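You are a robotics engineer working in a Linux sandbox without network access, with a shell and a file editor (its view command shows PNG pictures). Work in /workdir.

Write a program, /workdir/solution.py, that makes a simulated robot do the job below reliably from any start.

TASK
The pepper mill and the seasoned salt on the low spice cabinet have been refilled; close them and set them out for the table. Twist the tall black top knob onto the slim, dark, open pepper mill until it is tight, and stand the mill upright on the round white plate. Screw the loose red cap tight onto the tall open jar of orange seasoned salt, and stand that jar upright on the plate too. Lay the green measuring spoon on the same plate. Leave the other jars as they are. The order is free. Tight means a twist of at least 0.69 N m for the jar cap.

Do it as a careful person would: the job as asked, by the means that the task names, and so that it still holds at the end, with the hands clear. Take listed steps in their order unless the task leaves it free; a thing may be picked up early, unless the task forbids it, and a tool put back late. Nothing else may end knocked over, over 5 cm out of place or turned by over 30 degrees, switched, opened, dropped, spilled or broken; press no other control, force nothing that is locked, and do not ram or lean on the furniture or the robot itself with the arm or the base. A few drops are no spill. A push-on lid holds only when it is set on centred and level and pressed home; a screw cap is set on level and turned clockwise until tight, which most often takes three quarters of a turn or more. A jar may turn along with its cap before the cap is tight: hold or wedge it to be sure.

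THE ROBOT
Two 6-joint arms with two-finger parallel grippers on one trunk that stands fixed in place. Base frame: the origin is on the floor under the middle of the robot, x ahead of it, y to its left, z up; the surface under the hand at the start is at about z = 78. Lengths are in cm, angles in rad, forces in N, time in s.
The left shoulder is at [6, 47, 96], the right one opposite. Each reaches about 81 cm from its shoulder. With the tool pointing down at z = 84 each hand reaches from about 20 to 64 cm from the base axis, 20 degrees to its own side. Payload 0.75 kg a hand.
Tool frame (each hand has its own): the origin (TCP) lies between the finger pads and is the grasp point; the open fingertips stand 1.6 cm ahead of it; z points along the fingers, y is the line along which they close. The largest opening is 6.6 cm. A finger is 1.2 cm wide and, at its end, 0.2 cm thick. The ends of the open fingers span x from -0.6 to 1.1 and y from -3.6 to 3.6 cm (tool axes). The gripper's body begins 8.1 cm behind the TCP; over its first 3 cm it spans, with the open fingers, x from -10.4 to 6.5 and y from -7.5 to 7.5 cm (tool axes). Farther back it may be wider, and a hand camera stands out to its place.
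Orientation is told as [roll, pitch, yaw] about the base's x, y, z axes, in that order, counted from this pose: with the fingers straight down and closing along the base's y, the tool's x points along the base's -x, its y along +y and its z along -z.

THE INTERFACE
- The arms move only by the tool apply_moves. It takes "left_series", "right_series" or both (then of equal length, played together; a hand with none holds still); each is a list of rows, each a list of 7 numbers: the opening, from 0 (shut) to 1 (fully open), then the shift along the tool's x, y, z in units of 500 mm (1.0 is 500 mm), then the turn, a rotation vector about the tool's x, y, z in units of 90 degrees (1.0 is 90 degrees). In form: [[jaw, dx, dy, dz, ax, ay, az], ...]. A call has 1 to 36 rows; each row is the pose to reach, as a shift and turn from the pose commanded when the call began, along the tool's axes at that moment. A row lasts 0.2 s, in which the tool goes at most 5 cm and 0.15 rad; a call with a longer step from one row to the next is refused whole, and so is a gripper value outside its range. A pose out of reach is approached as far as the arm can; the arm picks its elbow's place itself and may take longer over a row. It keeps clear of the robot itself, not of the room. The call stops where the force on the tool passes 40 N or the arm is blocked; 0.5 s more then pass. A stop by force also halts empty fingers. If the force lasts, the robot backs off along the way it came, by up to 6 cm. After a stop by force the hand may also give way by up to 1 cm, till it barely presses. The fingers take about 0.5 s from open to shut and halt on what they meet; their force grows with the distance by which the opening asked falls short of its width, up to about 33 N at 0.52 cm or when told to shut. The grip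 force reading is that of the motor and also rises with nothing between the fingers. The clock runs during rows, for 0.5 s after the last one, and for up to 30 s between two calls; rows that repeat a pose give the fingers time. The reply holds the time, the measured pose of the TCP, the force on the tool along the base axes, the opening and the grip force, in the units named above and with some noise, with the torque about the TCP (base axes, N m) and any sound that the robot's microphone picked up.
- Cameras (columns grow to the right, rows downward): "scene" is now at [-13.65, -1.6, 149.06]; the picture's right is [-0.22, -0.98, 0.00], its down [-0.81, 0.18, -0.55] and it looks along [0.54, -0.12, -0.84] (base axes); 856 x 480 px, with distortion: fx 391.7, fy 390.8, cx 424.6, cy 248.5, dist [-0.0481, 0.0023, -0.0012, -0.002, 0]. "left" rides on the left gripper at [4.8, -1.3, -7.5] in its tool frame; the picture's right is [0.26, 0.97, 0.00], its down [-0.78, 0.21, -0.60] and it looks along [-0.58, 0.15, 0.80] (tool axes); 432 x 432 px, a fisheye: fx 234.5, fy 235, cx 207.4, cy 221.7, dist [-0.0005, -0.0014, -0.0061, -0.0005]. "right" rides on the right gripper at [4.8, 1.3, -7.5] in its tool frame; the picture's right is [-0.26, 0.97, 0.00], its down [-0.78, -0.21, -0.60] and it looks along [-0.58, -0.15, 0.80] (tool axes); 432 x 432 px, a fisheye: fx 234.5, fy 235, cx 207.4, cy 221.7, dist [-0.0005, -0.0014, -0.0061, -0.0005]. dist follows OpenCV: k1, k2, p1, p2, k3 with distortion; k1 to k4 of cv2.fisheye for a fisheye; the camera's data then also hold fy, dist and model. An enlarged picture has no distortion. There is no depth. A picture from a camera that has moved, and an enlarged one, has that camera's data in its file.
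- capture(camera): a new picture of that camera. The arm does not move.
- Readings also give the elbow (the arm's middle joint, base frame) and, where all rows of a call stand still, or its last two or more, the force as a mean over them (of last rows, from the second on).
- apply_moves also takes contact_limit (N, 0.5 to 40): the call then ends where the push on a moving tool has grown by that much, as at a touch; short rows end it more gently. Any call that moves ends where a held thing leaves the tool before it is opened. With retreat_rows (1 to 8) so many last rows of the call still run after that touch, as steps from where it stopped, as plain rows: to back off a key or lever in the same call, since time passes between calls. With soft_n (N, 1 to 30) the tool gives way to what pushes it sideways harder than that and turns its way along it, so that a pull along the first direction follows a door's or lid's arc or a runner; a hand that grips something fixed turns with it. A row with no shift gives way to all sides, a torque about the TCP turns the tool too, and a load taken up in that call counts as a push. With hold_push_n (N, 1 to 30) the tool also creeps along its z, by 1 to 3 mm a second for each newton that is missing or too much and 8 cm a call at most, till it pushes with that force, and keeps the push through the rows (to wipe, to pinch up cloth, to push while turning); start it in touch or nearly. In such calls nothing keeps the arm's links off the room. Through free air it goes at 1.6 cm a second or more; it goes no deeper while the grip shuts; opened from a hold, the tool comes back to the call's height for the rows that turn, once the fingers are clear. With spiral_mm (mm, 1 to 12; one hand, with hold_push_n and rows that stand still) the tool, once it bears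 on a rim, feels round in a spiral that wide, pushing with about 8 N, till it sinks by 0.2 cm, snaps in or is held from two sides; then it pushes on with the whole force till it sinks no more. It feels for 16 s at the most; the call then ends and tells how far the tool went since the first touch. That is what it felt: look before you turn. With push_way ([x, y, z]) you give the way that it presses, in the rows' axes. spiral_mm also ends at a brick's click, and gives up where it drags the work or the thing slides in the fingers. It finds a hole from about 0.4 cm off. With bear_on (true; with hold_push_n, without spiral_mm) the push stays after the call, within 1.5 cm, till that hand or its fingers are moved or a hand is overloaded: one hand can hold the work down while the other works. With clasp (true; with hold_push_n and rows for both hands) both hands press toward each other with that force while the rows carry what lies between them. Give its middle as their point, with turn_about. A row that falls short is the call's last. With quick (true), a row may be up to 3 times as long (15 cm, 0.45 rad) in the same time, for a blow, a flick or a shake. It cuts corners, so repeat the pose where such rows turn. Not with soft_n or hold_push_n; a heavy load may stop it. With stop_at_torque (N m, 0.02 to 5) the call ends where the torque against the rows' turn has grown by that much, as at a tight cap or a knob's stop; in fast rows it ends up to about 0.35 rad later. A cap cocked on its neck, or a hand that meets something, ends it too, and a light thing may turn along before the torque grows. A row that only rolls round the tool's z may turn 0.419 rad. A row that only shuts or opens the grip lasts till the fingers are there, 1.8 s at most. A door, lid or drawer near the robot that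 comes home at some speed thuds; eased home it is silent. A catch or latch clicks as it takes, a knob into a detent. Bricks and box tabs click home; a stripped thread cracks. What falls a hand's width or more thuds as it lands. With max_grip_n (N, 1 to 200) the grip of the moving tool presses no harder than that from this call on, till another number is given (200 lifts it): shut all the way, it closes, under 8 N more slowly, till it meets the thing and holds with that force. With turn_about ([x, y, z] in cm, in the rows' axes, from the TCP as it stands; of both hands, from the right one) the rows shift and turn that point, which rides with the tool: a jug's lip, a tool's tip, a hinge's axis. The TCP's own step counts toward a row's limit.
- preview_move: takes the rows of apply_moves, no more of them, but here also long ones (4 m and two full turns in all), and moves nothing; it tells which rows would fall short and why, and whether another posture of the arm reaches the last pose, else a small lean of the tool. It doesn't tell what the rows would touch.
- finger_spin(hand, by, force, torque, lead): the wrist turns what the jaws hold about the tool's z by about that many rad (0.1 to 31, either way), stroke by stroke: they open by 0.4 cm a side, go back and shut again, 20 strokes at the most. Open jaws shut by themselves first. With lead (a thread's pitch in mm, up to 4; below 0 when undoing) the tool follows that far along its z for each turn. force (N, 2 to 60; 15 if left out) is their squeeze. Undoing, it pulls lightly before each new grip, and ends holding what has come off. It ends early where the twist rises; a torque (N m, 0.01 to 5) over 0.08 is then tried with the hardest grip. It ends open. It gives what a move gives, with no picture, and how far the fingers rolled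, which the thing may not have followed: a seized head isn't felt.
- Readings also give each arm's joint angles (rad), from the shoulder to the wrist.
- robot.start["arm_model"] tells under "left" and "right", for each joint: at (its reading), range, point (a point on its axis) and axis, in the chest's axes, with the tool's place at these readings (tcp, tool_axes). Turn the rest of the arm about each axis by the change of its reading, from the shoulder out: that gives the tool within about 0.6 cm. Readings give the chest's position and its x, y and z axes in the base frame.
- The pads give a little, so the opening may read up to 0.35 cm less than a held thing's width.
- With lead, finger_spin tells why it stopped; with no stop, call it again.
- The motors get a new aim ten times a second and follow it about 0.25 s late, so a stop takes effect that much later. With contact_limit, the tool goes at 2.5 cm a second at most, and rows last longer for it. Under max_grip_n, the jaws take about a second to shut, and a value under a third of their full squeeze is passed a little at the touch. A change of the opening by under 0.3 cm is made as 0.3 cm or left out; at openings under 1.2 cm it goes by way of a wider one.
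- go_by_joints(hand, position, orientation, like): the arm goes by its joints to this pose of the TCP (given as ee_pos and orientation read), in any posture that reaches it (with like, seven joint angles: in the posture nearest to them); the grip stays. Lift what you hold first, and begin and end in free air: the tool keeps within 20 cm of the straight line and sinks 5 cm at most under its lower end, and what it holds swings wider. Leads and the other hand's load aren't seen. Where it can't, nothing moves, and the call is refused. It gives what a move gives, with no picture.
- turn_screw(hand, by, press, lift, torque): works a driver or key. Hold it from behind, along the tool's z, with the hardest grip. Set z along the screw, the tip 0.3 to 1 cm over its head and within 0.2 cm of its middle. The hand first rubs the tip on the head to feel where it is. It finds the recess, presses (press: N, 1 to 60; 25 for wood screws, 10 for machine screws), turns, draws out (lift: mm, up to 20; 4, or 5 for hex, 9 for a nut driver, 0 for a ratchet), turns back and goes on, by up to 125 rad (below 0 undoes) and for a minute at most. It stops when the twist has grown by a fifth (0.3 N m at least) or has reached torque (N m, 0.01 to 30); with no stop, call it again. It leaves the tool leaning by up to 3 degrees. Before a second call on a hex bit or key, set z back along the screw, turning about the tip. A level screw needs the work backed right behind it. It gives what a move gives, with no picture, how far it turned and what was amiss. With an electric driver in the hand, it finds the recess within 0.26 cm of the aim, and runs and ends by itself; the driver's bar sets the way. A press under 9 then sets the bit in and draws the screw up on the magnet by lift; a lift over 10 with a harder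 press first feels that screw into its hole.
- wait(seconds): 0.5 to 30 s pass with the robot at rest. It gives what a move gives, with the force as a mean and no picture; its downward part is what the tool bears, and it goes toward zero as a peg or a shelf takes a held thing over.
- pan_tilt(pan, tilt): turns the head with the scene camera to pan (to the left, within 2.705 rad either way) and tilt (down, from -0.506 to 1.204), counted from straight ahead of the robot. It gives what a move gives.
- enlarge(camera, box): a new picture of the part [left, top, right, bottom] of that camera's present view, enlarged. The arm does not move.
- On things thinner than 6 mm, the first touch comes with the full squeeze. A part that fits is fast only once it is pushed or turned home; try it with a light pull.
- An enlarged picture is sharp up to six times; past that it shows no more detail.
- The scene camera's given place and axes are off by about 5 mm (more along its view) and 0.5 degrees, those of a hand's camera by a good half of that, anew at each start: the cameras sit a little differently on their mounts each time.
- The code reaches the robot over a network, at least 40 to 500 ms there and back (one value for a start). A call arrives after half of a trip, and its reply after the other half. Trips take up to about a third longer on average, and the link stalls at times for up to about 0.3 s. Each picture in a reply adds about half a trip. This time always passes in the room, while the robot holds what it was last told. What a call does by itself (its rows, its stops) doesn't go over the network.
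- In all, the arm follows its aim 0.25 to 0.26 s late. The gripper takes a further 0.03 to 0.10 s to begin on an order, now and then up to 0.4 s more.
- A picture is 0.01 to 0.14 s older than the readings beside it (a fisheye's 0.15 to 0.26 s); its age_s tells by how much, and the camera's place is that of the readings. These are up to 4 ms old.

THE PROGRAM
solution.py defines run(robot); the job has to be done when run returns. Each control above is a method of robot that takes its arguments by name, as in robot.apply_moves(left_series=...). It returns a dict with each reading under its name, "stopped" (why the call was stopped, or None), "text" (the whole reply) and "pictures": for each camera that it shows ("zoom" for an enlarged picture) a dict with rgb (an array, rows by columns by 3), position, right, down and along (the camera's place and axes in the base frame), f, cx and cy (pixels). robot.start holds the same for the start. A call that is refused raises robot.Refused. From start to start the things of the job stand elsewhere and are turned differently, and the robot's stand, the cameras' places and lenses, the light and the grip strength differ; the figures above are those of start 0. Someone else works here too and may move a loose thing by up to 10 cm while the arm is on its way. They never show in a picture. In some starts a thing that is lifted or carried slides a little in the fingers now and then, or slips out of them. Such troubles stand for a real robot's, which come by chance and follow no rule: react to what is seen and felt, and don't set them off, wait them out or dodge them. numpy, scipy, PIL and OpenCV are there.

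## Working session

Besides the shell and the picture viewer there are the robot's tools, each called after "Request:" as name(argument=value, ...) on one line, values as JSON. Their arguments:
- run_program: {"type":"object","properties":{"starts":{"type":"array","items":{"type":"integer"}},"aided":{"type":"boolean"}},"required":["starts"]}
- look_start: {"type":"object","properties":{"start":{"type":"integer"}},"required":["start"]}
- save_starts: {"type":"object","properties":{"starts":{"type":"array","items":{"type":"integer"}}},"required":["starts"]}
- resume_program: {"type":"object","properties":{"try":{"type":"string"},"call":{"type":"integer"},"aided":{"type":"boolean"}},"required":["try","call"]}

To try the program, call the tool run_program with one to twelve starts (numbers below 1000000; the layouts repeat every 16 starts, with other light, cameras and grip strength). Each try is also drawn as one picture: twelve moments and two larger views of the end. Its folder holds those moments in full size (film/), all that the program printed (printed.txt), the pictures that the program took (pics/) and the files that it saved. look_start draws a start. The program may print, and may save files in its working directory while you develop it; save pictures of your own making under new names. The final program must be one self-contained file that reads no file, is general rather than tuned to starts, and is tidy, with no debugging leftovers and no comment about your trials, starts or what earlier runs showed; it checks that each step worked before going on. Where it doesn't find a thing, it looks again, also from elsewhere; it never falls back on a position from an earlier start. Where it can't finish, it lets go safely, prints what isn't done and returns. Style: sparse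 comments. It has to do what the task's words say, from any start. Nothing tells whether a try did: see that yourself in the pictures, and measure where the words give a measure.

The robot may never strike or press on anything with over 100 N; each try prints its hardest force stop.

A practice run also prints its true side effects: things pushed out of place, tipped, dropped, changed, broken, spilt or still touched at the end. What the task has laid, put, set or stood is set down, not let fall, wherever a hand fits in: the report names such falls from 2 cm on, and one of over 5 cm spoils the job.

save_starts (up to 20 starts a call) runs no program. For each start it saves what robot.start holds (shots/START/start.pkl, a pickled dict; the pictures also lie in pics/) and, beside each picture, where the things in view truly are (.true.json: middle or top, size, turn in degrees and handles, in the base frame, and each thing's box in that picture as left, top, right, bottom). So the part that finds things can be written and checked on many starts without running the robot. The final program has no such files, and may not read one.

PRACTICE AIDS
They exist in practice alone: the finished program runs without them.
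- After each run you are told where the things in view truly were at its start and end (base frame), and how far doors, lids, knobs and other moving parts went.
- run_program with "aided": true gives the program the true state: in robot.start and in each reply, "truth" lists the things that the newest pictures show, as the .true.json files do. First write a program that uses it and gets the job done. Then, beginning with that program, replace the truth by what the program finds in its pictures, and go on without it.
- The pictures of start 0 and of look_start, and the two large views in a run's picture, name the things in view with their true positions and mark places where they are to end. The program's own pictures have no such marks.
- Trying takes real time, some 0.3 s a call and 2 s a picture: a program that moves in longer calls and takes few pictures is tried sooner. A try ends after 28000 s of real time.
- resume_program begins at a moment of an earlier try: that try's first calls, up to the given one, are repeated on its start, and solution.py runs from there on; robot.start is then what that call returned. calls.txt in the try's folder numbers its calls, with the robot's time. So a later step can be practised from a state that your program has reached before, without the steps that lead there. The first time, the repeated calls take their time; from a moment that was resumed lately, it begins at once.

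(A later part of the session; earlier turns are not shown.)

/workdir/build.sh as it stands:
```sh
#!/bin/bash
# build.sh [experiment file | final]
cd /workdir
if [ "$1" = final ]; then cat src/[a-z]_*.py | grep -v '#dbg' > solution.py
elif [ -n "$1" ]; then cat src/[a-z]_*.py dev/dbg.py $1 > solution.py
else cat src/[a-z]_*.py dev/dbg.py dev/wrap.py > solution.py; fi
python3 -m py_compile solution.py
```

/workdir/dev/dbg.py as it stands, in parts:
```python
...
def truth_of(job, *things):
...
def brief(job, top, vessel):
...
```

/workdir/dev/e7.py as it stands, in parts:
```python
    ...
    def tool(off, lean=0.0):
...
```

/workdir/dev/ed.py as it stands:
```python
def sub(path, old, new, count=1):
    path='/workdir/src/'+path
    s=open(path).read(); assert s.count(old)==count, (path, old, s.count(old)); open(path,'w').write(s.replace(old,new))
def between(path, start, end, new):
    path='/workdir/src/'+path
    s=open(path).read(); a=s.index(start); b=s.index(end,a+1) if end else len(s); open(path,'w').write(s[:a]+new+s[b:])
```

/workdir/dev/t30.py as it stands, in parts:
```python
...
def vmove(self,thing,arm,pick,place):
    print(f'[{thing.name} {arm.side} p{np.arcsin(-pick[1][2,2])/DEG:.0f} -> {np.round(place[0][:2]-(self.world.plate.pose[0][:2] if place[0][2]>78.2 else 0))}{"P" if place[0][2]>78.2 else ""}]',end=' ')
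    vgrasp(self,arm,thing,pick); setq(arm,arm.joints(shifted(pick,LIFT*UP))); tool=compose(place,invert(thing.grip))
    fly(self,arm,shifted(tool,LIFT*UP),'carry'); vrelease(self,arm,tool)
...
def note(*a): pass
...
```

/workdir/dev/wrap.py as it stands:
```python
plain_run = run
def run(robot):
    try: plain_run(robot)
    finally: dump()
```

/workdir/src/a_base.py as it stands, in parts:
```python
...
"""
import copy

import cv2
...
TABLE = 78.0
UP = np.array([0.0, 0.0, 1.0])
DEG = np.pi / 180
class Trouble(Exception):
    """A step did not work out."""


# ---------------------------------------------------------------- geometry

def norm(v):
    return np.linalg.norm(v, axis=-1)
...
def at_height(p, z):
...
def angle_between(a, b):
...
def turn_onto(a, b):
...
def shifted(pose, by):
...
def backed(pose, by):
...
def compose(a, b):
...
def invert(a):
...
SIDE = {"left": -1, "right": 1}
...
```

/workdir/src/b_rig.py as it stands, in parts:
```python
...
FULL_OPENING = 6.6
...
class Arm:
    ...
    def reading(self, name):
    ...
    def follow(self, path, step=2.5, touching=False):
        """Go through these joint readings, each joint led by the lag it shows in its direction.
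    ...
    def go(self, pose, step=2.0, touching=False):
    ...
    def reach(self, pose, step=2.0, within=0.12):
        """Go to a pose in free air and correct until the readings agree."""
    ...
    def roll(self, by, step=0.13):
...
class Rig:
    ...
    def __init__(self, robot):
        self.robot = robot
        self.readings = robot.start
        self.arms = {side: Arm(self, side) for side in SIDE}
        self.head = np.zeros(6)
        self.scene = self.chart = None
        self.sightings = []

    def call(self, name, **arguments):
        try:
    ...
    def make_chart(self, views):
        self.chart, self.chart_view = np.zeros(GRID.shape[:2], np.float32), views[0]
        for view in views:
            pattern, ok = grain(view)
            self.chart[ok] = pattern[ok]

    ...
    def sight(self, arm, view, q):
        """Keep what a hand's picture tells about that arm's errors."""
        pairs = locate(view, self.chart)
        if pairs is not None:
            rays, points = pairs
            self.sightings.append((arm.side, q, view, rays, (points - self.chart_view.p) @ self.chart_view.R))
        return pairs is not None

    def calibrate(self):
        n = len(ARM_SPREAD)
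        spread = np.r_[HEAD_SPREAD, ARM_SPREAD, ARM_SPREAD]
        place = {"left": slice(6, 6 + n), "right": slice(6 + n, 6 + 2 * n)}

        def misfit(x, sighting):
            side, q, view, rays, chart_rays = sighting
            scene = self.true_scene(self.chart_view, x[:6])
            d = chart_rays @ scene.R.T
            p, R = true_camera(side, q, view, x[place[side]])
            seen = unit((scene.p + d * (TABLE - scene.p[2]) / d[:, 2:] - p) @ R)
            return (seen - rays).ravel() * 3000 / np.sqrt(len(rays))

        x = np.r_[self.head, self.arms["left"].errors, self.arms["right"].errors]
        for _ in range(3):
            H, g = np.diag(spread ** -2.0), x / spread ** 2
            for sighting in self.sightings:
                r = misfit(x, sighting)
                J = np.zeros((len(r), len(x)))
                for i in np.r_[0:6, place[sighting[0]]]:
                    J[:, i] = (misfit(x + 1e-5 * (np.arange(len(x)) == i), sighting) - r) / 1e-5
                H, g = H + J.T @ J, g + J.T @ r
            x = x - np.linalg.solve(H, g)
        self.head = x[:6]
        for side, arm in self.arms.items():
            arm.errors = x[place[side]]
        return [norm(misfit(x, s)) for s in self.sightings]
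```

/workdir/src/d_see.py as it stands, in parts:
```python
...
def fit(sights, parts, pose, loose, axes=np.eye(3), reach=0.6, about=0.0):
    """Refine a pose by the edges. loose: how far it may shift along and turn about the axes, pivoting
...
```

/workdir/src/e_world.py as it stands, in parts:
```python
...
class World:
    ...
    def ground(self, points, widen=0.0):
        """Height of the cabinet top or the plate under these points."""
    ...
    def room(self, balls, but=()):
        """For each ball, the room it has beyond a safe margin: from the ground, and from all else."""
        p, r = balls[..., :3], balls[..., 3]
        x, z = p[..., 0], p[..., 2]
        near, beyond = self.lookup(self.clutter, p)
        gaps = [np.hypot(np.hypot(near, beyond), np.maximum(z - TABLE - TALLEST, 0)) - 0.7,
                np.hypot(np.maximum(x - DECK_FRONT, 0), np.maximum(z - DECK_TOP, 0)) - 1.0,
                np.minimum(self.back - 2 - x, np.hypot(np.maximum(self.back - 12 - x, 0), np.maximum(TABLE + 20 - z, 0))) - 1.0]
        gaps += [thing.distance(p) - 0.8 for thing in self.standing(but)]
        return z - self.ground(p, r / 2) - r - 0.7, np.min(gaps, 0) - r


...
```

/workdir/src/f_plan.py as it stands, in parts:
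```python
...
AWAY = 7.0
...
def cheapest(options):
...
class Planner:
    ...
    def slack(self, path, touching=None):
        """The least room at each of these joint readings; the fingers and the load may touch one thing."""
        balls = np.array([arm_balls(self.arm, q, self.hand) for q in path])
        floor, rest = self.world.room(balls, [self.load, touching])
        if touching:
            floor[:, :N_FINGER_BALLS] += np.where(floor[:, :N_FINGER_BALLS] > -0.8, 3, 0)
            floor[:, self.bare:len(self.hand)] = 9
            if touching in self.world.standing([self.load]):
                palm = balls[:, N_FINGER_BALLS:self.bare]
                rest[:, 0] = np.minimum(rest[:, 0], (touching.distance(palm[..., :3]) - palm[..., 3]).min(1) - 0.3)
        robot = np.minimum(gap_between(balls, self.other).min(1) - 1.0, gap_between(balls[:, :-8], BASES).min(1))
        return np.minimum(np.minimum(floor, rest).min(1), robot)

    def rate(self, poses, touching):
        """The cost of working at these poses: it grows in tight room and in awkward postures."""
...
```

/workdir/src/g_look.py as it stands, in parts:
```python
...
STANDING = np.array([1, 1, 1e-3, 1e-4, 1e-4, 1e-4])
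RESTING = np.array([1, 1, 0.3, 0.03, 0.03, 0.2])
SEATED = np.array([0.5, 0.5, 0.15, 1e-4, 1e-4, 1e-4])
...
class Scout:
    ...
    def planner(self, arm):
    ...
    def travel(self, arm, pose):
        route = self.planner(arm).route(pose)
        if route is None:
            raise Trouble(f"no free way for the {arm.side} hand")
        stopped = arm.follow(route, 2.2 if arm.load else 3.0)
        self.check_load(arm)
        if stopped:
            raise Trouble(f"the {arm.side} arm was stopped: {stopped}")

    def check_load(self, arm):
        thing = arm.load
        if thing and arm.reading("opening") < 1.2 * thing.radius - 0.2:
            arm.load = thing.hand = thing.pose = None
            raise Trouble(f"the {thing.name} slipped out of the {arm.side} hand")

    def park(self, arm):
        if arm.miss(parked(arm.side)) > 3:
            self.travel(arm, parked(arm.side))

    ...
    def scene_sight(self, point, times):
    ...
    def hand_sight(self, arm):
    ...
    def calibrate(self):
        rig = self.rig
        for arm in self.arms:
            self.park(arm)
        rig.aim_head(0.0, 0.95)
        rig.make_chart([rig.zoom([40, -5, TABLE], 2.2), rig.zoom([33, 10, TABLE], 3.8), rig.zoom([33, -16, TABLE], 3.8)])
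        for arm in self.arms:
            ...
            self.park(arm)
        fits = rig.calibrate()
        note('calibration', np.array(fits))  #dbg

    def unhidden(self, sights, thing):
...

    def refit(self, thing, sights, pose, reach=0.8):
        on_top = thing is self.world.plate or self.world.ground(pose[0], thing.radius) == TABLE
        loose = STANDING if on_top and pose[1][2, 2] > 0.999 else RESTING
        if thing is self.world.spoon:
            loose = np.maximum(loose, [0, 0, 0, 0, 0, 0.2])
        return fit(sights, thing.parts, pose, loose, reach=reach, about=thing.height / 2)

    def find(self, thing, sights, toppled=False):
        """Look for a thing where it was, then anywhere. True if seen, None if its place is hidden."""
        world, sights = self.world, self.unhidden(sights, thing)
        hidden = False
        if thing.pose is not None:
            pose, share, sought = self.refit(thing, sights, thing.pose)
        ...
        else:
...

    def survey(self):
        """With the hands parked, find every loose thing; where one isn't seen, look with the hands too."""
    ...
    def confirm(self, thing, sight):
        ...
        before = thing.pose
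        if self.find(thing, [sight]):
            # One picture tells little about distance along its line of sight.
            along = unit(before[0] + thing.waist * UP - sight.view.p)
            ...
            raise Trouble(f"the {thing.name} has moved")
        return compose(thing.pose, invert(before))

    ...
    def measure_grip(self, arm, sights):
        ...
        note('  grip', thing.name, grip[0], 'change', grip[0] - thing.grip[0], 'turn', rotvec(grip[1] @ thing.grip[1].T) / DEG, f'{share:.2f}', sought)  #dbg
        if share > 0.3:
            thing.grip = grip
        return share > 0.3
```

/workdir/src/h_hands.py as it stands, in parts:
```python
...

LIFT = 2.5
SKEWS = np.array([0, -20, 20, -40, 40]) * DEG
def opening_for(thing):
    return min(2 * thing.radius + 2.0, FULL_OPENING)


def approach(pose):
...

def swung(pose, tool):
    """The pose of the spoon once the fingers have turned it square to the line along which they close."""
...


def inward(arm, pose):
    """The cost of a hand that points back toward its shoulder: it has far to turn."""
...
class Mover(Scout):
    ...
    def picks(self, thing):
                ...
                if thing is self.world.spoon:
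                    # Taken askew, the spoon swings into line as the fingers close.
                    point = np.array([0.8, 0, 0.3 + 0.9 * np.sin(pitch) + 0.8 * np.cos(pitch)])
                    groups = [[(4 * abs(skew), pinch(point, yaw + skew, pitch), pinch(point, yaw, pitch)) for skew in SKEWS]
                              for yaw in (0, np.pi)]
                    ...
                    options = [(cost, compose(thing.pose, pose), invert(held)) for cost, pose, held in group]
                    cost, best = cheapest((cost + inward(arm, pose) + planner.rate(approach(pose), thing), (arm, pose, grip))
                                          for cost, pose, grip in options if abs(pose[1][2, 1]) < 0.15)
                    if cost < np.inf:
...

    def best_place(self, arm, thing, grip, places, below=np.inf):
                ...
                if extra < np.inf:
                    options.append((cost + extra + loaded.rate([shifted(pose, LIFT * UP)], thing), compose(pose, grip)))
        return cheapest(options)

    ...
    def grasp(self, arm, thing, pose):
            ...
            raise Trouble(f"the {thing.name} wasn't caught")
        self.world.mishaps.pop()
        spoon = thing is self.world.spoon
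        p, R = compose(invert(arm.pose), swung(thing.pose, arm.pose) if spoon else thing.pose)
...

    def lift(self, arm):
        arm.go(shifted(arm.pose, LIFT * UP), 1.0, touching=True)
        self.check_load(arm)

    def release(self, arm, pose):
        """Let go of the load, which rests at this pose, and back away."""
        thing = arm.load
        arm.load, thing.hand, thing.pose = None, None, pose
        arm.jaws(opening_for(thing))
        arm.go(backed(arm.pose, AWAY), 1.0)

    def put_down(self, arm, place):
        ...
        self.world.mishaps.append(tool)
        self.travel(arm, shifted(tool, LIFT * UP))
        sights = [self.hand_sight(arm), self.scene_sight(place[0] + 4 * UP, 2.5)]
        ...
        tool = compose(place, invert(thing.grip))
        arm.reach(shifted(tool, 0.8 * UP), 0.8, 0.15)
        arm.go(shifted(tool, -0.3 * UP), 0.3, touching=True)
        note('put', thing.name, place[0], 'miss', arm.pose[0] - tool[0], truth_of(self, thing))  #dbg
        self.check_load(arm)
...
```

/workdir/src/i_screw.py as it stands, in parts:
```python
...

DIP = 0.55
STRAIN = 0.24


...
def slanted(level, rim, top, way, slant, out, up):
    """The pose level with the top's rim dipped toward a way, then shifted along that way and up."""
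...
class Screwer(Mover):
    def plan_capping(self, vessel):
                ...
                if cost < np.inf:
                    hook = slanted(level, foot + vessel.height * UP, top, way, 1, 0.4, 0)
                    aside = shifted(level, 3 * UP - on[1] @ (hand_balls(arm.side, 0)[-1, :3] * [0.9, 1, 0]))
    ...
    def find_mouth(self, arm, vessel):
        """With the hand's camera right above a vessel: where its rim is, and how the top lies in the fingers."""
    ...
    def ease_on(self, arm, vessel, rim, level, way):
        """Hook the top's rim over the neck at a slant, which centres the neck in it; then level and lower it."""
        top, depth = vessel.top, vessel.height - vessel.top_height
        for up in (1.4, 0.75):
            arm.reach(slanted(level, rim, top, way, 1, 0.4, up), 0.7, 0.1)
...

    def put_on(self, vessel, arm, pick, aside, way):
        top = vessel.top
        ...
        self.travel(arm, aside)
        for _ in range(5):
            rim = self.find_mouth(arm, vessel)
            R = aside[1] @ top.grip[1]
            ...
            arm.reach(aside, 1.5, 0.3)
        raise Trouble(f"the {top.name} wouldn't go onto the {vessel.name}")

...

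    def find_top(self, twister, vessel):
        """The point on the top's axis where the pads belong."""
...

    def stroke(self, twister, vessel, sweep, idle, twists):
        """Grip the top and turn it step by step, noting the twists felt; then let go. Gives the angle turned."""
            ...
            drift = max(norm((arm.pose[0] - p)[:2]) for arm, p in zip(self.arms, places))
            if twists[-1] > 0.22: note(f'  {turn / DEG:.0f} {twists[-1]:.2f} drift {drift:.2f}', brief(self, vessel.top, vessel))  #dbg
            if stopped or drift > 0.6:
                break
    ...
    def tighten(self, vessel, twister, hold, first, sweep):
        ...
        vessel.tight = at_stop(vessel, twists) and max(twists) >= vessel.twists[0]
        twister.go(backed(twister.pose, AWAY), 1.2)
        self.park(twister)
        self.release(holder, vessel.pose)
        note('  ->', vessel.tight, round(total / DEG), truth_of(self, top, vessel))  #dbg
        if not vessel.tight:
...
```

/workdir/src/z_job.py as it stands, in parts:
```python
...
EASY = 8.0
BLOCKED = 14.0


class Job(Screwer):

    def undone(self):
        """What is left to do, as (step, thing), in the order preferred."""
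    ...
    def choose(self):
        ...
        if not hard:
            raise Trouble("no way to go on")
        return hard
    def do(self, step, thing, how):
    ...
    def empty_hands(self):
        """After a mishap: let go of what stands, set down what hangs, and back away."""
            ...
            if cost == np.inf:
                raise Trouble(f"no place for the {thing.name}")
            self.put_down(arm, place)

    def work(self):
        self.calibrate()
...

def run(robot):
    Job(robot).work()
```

View /workdir/dev/z.png

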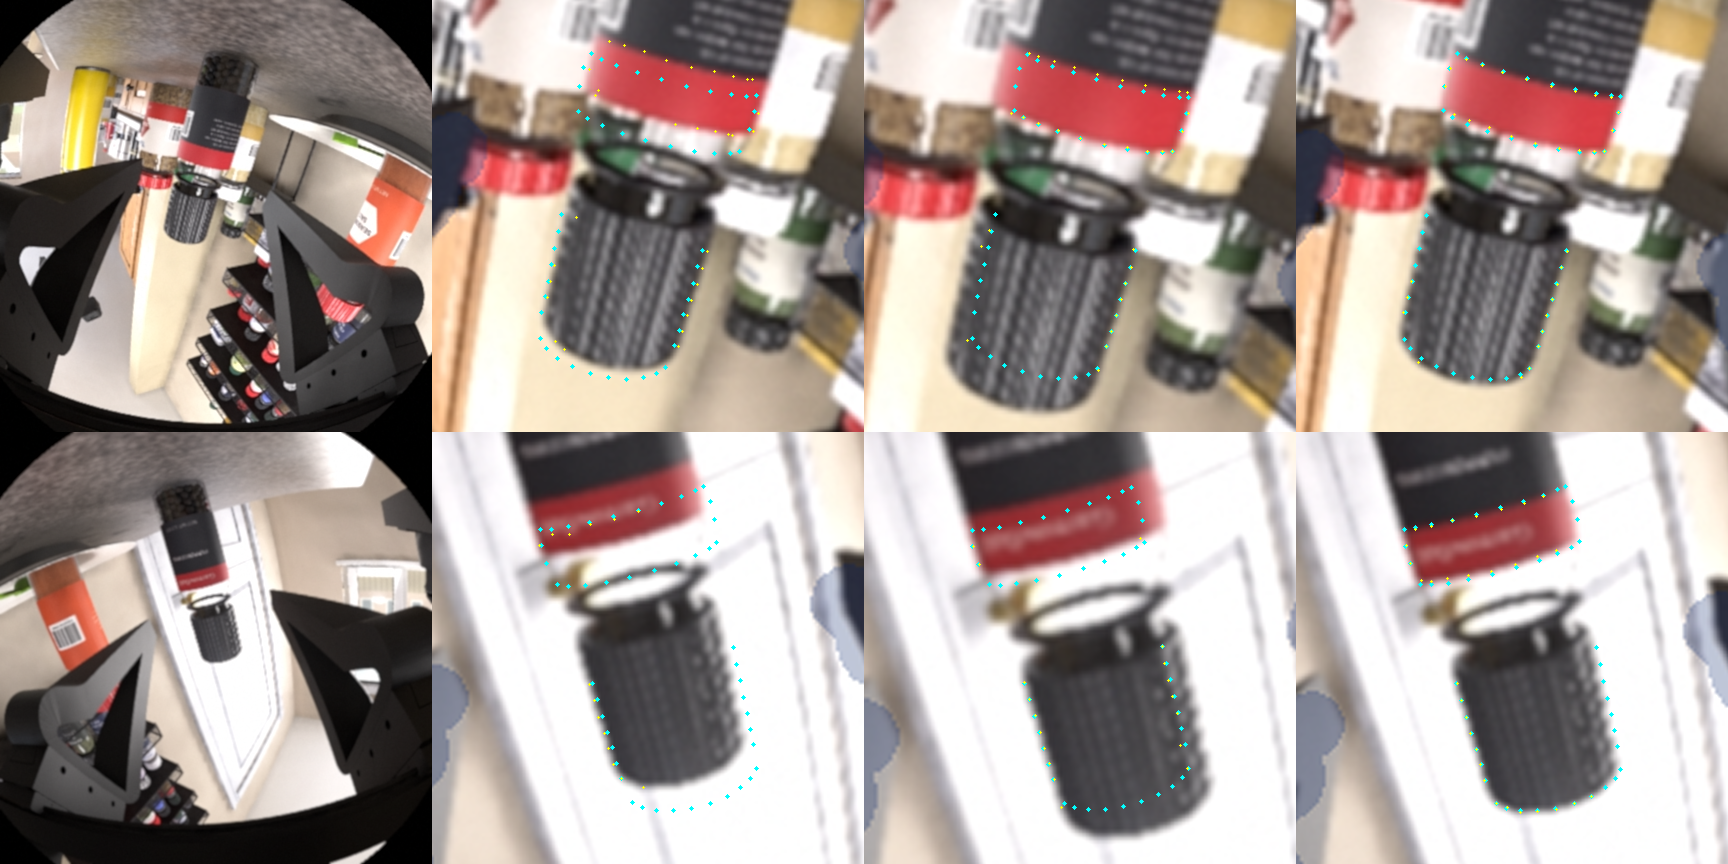

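```bash
cd /workdir && python3 - <<'EOF'
exec(open('dev/ed.py').read())
# ---- looking
between('g_look.py','    def refit(','    def find(','''    def refit(self, thing, sights, pose, reach=0.8):
        world = self.world
        standing = (thing is world.plate or world.ground(pose[0], thing.radius) == TABLE) and pose[1][2, 2] > 0.999
        loose = (STANDING if standing else RESTING).copy()
        if thing is world.spoon:
            loose[5] = 0.2
        if thing in world.vessels and sights[-1].view.model == "fisheye":
            loose[2] = 0.5  # a hand that looks from the side is less sure of its own height
        (p, R), share, sought = fit(sights, thing.parts, pose, loose, reach=reach, about=thing.height / 2)
        return (at_height(p, pose[0][2]) if standing else p, R), share, sought

''')
between('g_look.py','        if self.find(thing, [sight]):\n            # One','        return compose(thing.pose, invert(before))','''        if not (self.find(thing, [sight]) or self.find(thing, [sight, self.scene_sight(before[0], 3)])):
            raise Trouble(f"the {thing.name} isn't where it was")
        if norm(thing.pose[0] - before[0]) > 1.5 or angle_between(thing.pose[1][:, 2], before[1][:, 2]) > 0.2:
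            raise Trouble(f"the {thing.name} has moved")
''')
between('g_look.py','        stopped = arm.follow(route','    def park(','''        stopped = arm.follow(route, 2.2 if arm.load else 3.0)
        self.check_load(arm, stopped)
        if stopped:
            raise Trouble(f"the {arm.side} arm was stopped: {stopped}")

    def check_load(self, arm, stopped=None):
        """The spoon can turn on edge between the pads, so shut fingers don't prove that it is gone."""
        thing = arm.load
        shut = thing is not self.world.spoon and arm.reading("opening") < 2.0
        if thing and (shut or "left the tool" in (stopped or "")):
            arm.load = thing.hand = thing.pose = None
            raise Trouble(f"the {thing.name} slipped out of the {arm.side} hand")

''')
sub('g_look.py','''        if share > 0.3:
            thing.grip = grip
''','''        if share > 0.3:
            thing.grip = grip if norm(grip[0] - thing.grip[0]) > 0.45 else (grip[0] + (thing.grip[0] - grip[0]) @ along, grip[1])
''') if False else None
# ---- planning
sub('e_world.py','''        return z - self.ground(p, r / 2) - r - 0.7, np.min(gaps, 0) - r''','''        return z - self.ground(p, r) - r - 0.7, np.min(gaps, 0) - r''')
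sub('f_plan.py','''        if touching:
            floor[:, :N''','''        # A load may slide down in the fingers, so it keeps farther off the ground.
        floor[:, self.bare:len(self.hand)] = 3 * (floor[:, self.bare:len(self.hand)] - 0.9)
        if touching:
            floor[:, :N''')
# ---- hands
sub('h_hands.py','LIFT = 2.5','LIFT = 4.8')
sub('h_hands.py','''    return min(2 * thing.radius + 2.0, FULL_OPENING)''','''    return np.clip(2 * thing.radius + 2.0, 3.6, FULL_OPENING)''')
sub('h_hands.py','''                    # Taken askew, the spoon swings into line as the fingers close.
''','''                    # Taken askew from straight above, the spoon swings into line; from a slant it would roll.
                    skews = SKEWS if pitch > 85 * DEG else [0.0]
''')
sub('h_hands.py','for skew in SKEWS]','for skew in skews]')
sub('h_hands.py','''cheapest((cost + inward(arm, pose) + planner.rate(approach(pose), thing), (arm, pose, grip))
                                          for cost, pose, grip in options if abs(pose[1][2, 1]) < 0.15)''','''cheapest((cost + inward(arm, pose) + planner.rate(approach(pose) + [lifted(pose)], thing), (arm, pose, grip))
                                          for cost, pose, grip in options if abs(pose[1][2, 1]) < 0.15)''')
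sub('h_hands.py','''def swung(''','''def lifted(pose):
    return shifted(pose, LIFT * UP)


def swung(''')
sub('h_hands.py','loaded.rate([shifted(pose, LIFT * UP)], thing)','loaded.rate([lifted(pose)], thing)')
between('h_hands.py','    def lift(','    def release(','''    def lift(self, arm):
        thing, start = arm.load, arm.pose
        self.check_load(arm, arm.go(lifted(start), 1.0, touching=True))
        if arm.reading("opening") < thing.radius:
            arm.go(shifted(start, 0.6 * UP), 1.0, touching=True)
            self.release(arm, thing.pose)
            raise Trouble(f"the {thing.name} turned in the fingers")

''')
sub('h_hands.py','''        arm.go(backed(arm.pose, AWAY), 1.0)
''','''        arm.go(backed(arm.pose, AWAY), 1.0, touching=True)
''')
sub('h_hands.py','self.travel(arm, shifted(tool, LIFT * UP))','self.travel(arm, lifted(tool))')
between('h_hands.py','        arm.reach(shifted(tool, 0.8 * UP)',"        note('put'",'''        arm.reach(shifted(tool, 1.6 * UP), 0.8, 0.2)
        for depth in (0.4, 0.8, 1.2):
            self.check_load(arm, arm.go(shifted(tool, -depth * UP), 0.3, touching=True))
            if arm.pose[0][2] > tool[0][2] - depth + 0.25:
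                break
''')
sub('h_hands.py','''        self.check_load(arm)
        self.world.mishaps.pop()
        self.release''','''        self.world.mishaps.pop()
        self.release''')
# ---- capping
sub('i_screw.py','''DIP = 0.55
''','''DIP = 0.55
HOOKING = ((1, 0.6, 0.1), (1, -0.2, -0.15), (0.55, -0.2, -0.35), (0.25, -0.1, -0.55), (0, 0.05, -0.9))
''')
sub('i_screw.py','top, way, 1, 0.4, 0)','top, way, *HOOKING[0])')
between('i_screw.py','        for up in (1.4, 0.75):','    def put_on(','''        for up in (1.5, 0.8):
            arm.reach(slanted(level, rim, top, way, 1, 0.6, up), 0.7, 0.15)
        for slant, out, up in HOOKING + ((0, 0.05, -1.5), (0, 0.05, -depth - 0.2)):
            aim = slanted(level, rim, top, way, slant, out, up)
            self.check_load(arm, arm.go(aim, 0.25, touching=True))
            note('   ', up, arm.pose[0] - aim[0], truth_of(self, top, vessel) if up < -1.4 else '')  #dbg
            if arm.pose[0][2] > aim[0][2] + 0.45:
                break
        return level[0][2] - arm.pose[0][2] > 1.0

''')
between('i_screw.py','        for _ in range(5):\n            rim','        raise Trouble(f"the {top.name} wouldn','''        for lower in (0, 0.2, 0, 0.4, -0.2):
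            rim = self.find_mouth(arm, vessel) - lower * UP
            R = aside[1] @ top.grip[1]
            level = compose((rim, turn_onto(R[:, 2], UP) @ R), invert(top.grip))
            if self.ease_on(arm, vessel, rim, level, way):
                vessel.closed = True
                self.release(arm, None)
                self.find_top(arm, vessel)
                return
            arm.go((at_height(arm.pose[0], level[0][2] + 2), arm.pose[1]), 0.5, touching=True)
            arm.reach(aside, 1.5, 0.3)
''')
between('i_screw.py','    def find_top(','    def stroke(','''    def find_top(self, arm, vessel):
        """With a hand above it, see that the top sits on the vessel; gives the point on its axis where the pads belong."""
        top = vessel.top
        seated = compose(vessel.pose, (vessel.top_height * UP, np.eye(3)))
        pose, share, sought = fit([self.hand_sight(arm)], top.parts, seated, SEATED, reach=0.9)
        note('  top', pose[0] - seated[0], f'{share:.2f}', sought)  #dbg
        if share < 0.3 and sought > 10:
            vessel.closed = False
            raise Trouble(f"the {top.name} isn't on the {vessel.name}")
        return pose[0] + (top.waist - 0.2) * UP

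''')
sub('i_screw.py','twister.go(backed(twister.pose, AWAY), 1.2)','twister.go(backed(twister.pose, AWAY), 1.2, touching=True)')
EOF
sed -n '/def measure_grip/,$p' src/g_look.py
```

```text
    def measure_grip(self, arm, sights):
        """See how the held thing lies in the fingers now."""
        thing, tool = arm.load, arm.pose
        sights = self.unhidden(sights, thing)
        about = (-thing.grip[0] + PAD) @ thing.grip[1][:, 2]
        fits = []
        for loose, doubt in ((SLID, 0), (PIVOTED, 0.03 if thing in self.world.vessels else 0.15)):
            pose = compose(tool, thing.grip)
            for reach in (1.2, 0.5):
                pose, share, sought = fit(sights, thing.parts, pose, loose, tool[1], reach, about)
            fits.append((doubt - share, (pose, share)))
        pose, share = cheapest(fits)[1]
        grip = compose(invert(tool), pose)
        note('  grip', thing.name, grip[0], 'change', grip[0] - thing.grip[0], 'turn', rotvec(grip[1] @ thing.grip[1].T) / DEG, f'{share:.2f}', sought)  #dbg
        if share > 0.3:
            thing.grip = grip
        return share > 0.3
```

```bash
cd /workdir && python3 - <<'EOF'
exec(open('dev/ed.py').read())
between('b_rig.py','        x = np.r_[self.head, self.arms["left"].errors',None,'''        def solve():
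            x = np.zeros(len(spread))
            for _ in range(3):
                H, g = np.diag(spread ** -2.0), x / spread ** 2
                for sighting in self.sightings:
                    r = misfit(x, sighting)
                    J = np.zeros((len(r), len(x)))
                    for i in np.r_[0:6, place[sighting[0]]]:
                        J[:, i] = (misfit(x + 1e-5 * (np.arange(len(x)) == i), sighting) - r) / 1e-5
                    H, g = H + J.T @ J, g + J.T @ r
                x = x - np.linalg.solve(H, g)
            return x, [norm(misfit(x, sighting)) for sighting in self.sightings]

        x, misfits = solve()
        while max(misfits, default=0) > 10:
            del self.sightings[np.argmax(misfits)]
            x, misfits = solve()
        note('calibration', np.array(misfits))  #dbg
        if any(sum(sighting[0] == side for sighting in self.sightings) < 4 for side in SIDE):
            raise Trouble("the hands' cameras couldn't be matched with the head's")
        self.head, self.calibrated = x[:6], True
        for side, arm in self.arms.items():
            arm.errors = x[place[side]]
''')
sub('b_rig.py','''        self.sightings = []

    def call''','''        self.sightings, self.calibrated = [], False

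    def call''')
sub('b_rig.py','''np.float32), views[0]
''','''np.float32), views[0]
        self.sightings = []
''')
sub('b_rig.py','''        return pairs is not None

''','''
''')
sub('g_look.py','''        fits = rig.calibrate()
        note('calibration', np.array(fits))  #dbg
''','''        rig.calibrate()
''')
sub('g_look.py','''            thing.grip = grip
        return share > 0.3
''','''            thing.grip = grip
''')
sub('a_base.py','''    """A step did not work out."""
''','''    """A step did not work out."""


class Stuck(Trouble):
    """No step is left that could be tried."""
''')
sub('z_job.py','raise Trouble("no way to go on")','raise Stuck("no way to go on")')
sub('z_job.py','raise Trouble(f"no place for','raise Stuck(f"no place for')
sub('z_job.py','''BLOCKED = 14.0
''','''BLOCKED = 14.0
WORDS = {"lay": "lay the {} on the plate", "close": "put the top on the {}", "tighten": "tighten the top of the {}",
         "stand": "stand the {} on the plate"}
''')
sub('z_job.py','arm.go(backed(arm.pose, AWAY), 1.0)','arm.go(backed(arm.pose, AWAY), 1.0, touching=True)')
between('z_job.py','    def work(','def run(','''    def give_up(self):
        """Lower whatever is still held to the surface under it, let go, and say what is left."""
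        for arm in self.arms:
            with contextlib.suppress(Trouble):
                if arm.load:
                    foot = compose(arm.pose, arm.load.grip)[0]
                    arm.go(shifted(arm.pose, (self.world.ground(foot) - foot[2]) * UP), 0.6, touching=True)
                    self.release(arm, None)
                self.park(arm)
        for step, thing in self.undone():
            print("not done:", WORDS[step].format(thing.name))

    def work(self):
        patience = 50
        while patience > 0:
            try:
                if not self.rig.calibrated:
                    self.calibrate()
                self.empty_hands()
                self.survey()
                if not self.undone():
                    return
                self.do(*self.choose())
                patience -= 1
            except Trouble as trouble:
                print(trouble)
                note('TROUBLE', self.rig.readings['t'], trouble)  #dbg
                patience -= 14 if isinstance(trouble, Stuck) else 3
        self.give_up()


''')
sub('a_base.py','import copy\n','import contextlib\nimport copy\n')
sub('i_screw.py',"""            if twists[-1] > 0.22: note(f'  {turn / DEG:.0f} {twists[-1]:.2f} drift {drift:.2f}', brief(self, vessel.top, vessel))  #dbg
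""","")
sub('i_screw.py',"""        note('  ->', vessel.tight, round(total / DEG), truth_of(self, top, vessel))  #dbg""","""        note('  ->', vessel.tight, round(total / DEG), np.array(twists[-12:]), truth_of(self, top, vessel))  #dbg""")
EOF
sed -i 's/shifted(pick,LIFT\*UP)/lifted(pick)/g' dev/t30.py; (time python3 dev/t30.py 0 1 2 3 4 5 6 7 > /tmp/a.txt) 2>&1 | grep real & python3 dev/t30.py 8 9 10 11 12 13 14 15 > /tmp/b.txt; wait; cat /tmp/a.txt /tmp/b.txt | cut -c1-420
```

```text
real	1m43.419s
0: [close salt jar left] [pepper mill right p60 -> [ 32. -14.]] [close pepper mill right] [tighten pepper mill right 300] [tighten salt jar left 300] [spoon right p90 -> [35. -5.]] [spoon left p75 -> [-1.  0.]P] [pepper mill right p60 -> [-4. -4.]P] [salt jar left p15 -> [3. 3.]P] steps 9 21s
1: [spoon right p75 -> [-0. -1.]P] [salt jar left p15 -> [32.  4.]] [close salt jar left] [tighten salt jar left 60] [salt jar right p60 -> [-3.  3.]P] [close pepper mill right] [tighten pepper mill right 300] [pepper mill right p60 -> [ 1. -5.]P] steps 8 13s
2: [spoon right p52 -> [-1. -3.]P] [salt jar left p60 -> [ 29. -11.]] [close pepper mill left] [tighten pepper mill right 300] [pepper mill left p15 -> [ 4. -3.]P] [salt jar left p15 -> [32.  4.]] [close salt jar left] [tighten salt jar left 300] [salt jar left p15 -> [-3.  3.]P] steps 9 22s
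3: [close salt jar left] [close pepper mill right] [tighten pepper mill right 300] [tighten salt jar left 300] [spoon right p90 -> [ 32. -29.]] [spoon right p62 -> [-0. -1.]P] [pepper mill right p30 -> [ 3. -4.]P] [salt jar right p15 -> [-3.  3.]P] steps 8 6s
4: [close salt jar left] [close pepper mill right] [tighten pepper mill right 300] [tighten salt jar left 300] [spoon right p90 -> [ 32. -29.]] [spoon right p62 -> [-0. -1.]P] [pepper mill right p60 -> [ 1. -5.]P] [salt jar left p45 -> [-3.  3.]P] steps 8 5s
5: [close salt jar left] [close pepper mill right] [tighten pepper mill right 300] [salt jar left p15 -> [35. 16.]] [tighten salt jar left 300] [spoon right p90 -> [ 32. -20.]] [spoon right p62 -> [-2. -3.]P] [pepper mill right p45 -> [ 4. -4.]P] [salt jar right p15 -> [-3.  3.]P] steps 9 12s
6: [salt jar left p15 -> [35. 22.]] [close salt jar left] [close pepper mill right] [tighten pepper mill right 300] [tighten salt jar left 300] [spoon right p62 -> [32.  7.]] [spoon left p75 -> [-1. -0.]P] [pepper mill left p60 -> [-3. -4.]P] [salt jar left p60 -> [3. 3.]P] steps 9 18s
7: [close salt jar left] [close pepper mill right] [tighten salt jar left 60] [spoon right p90 -> [ 32. -23.]] [spoon right p62 -> [-1. -3.]P] [salt jar left p15 -> [-3.  3.]P] [tighten pepper mill right 300] [pepper mill right p15 -> [ 4. -4.]P] steps 8 6s
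8: [spoon right p62 -> [-0. -1.]P]   (slow route carry 5s 12) [close salt jar left] [close pepper mill right] [tighten pepper mill right 300] [pepper mill right p45 -> [ 4. -4.]P] [tighten salt jar left 300] [salt jar right p15 -> [-3.  3.]P] steps 7 8s
9: [spoon right p62 -> [-0. -1.]P]   (slow route carry 5s 12) [close pepper mill right] [salt jar left p15 -> [32.  4.]] [close salt jar left] [tighten salt jar left 60] [salt jar right p60 -> [-3.  3.]P] [tighten pepper mill right 300] [pepper mill right p60 -> [ 1. -5.]P] steps 8 14s
10: [spoon right p62 -> [-0. -1.]P] [close salt jar left] [close pepper mill right] [tighten pepper mill right 300] [pepper mill left p15 -> [ 4. -4.]P] [tighten salt jar left 300] [salt jar left p60 -> [-3.  3.]P] steps 7 2s
11: [spoon right p62 -> [-0. -1.]P] [close salt jar left] [close pepper mill right] [tighten salt jar left 300] [salt jar right p45 -> [-3.  3.]P] [pepper mill right p45 -> [ 32. -23.]] [tighten pepper mill right 90] [pepper mill right p60 -> [ 1. -5.]P] steps 8 4s
12: [spoon right p75 -> [ 0. -1.]P] [close salt jar left] [close pepper mill right] [tighten pepper mill right 300] [pepper mill right p30 -> [ 5. -2.]P] [tighten salt jar left 300] [salt jar right p15 -> [-4.  2.]P] steps 7 2s
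13: [close salt jar left] [close pepper mill right] [tighten pepper mill right 300] [tighten salt jar left 300] [spoon right p90 -> [ 32. -23.]] [spoon right p52 -> [-0. -1.]P] [pepper mill right p45 -> [ 4. -4.]P] [salt jar left p60 -> [-3.  3.]P] steps 8 5s
14: [spoon right p62 -> [-0. -1.]P] [close salt jar left] [close pepper mill right] [tighten pepper mill right 300] [pepper mill right p45 -> [ 4. -4.]P] [tighten salt jar left 300] [salt jar left p60 -> [-3.  3.]P] steps 7 2s
15: [spoon right p42 -> [-2. -3.]P] [close salt jar left] [tighten salt jar left 300] [salt jar left p45 -> [-3.  3.]P] [close pepper mill left] [tighten pepper mill left 300] [pepper mill right p45 -> [ 4. -4.]P] steps 7 4s
```

```bash
cd /workdir && ./build.sh && cat > dev/sum.sh <<'EOF'
#!/bin/bash
# one compact digest per run
for r in runs/$1_*; do echo "== $r: $(grep STEP $r/notes.txt | awk '{printf "%s-%s ", $3, $NF}')"; grep -h 'TROUBLE\|!!' $r/notes.txt | cut -c1-150 | head -${2:-8}; grep -h 'not done\|Error' $r/printed.txt; done
EOF
chmod +x dev/sum.sh
```

```text
(no output)
```

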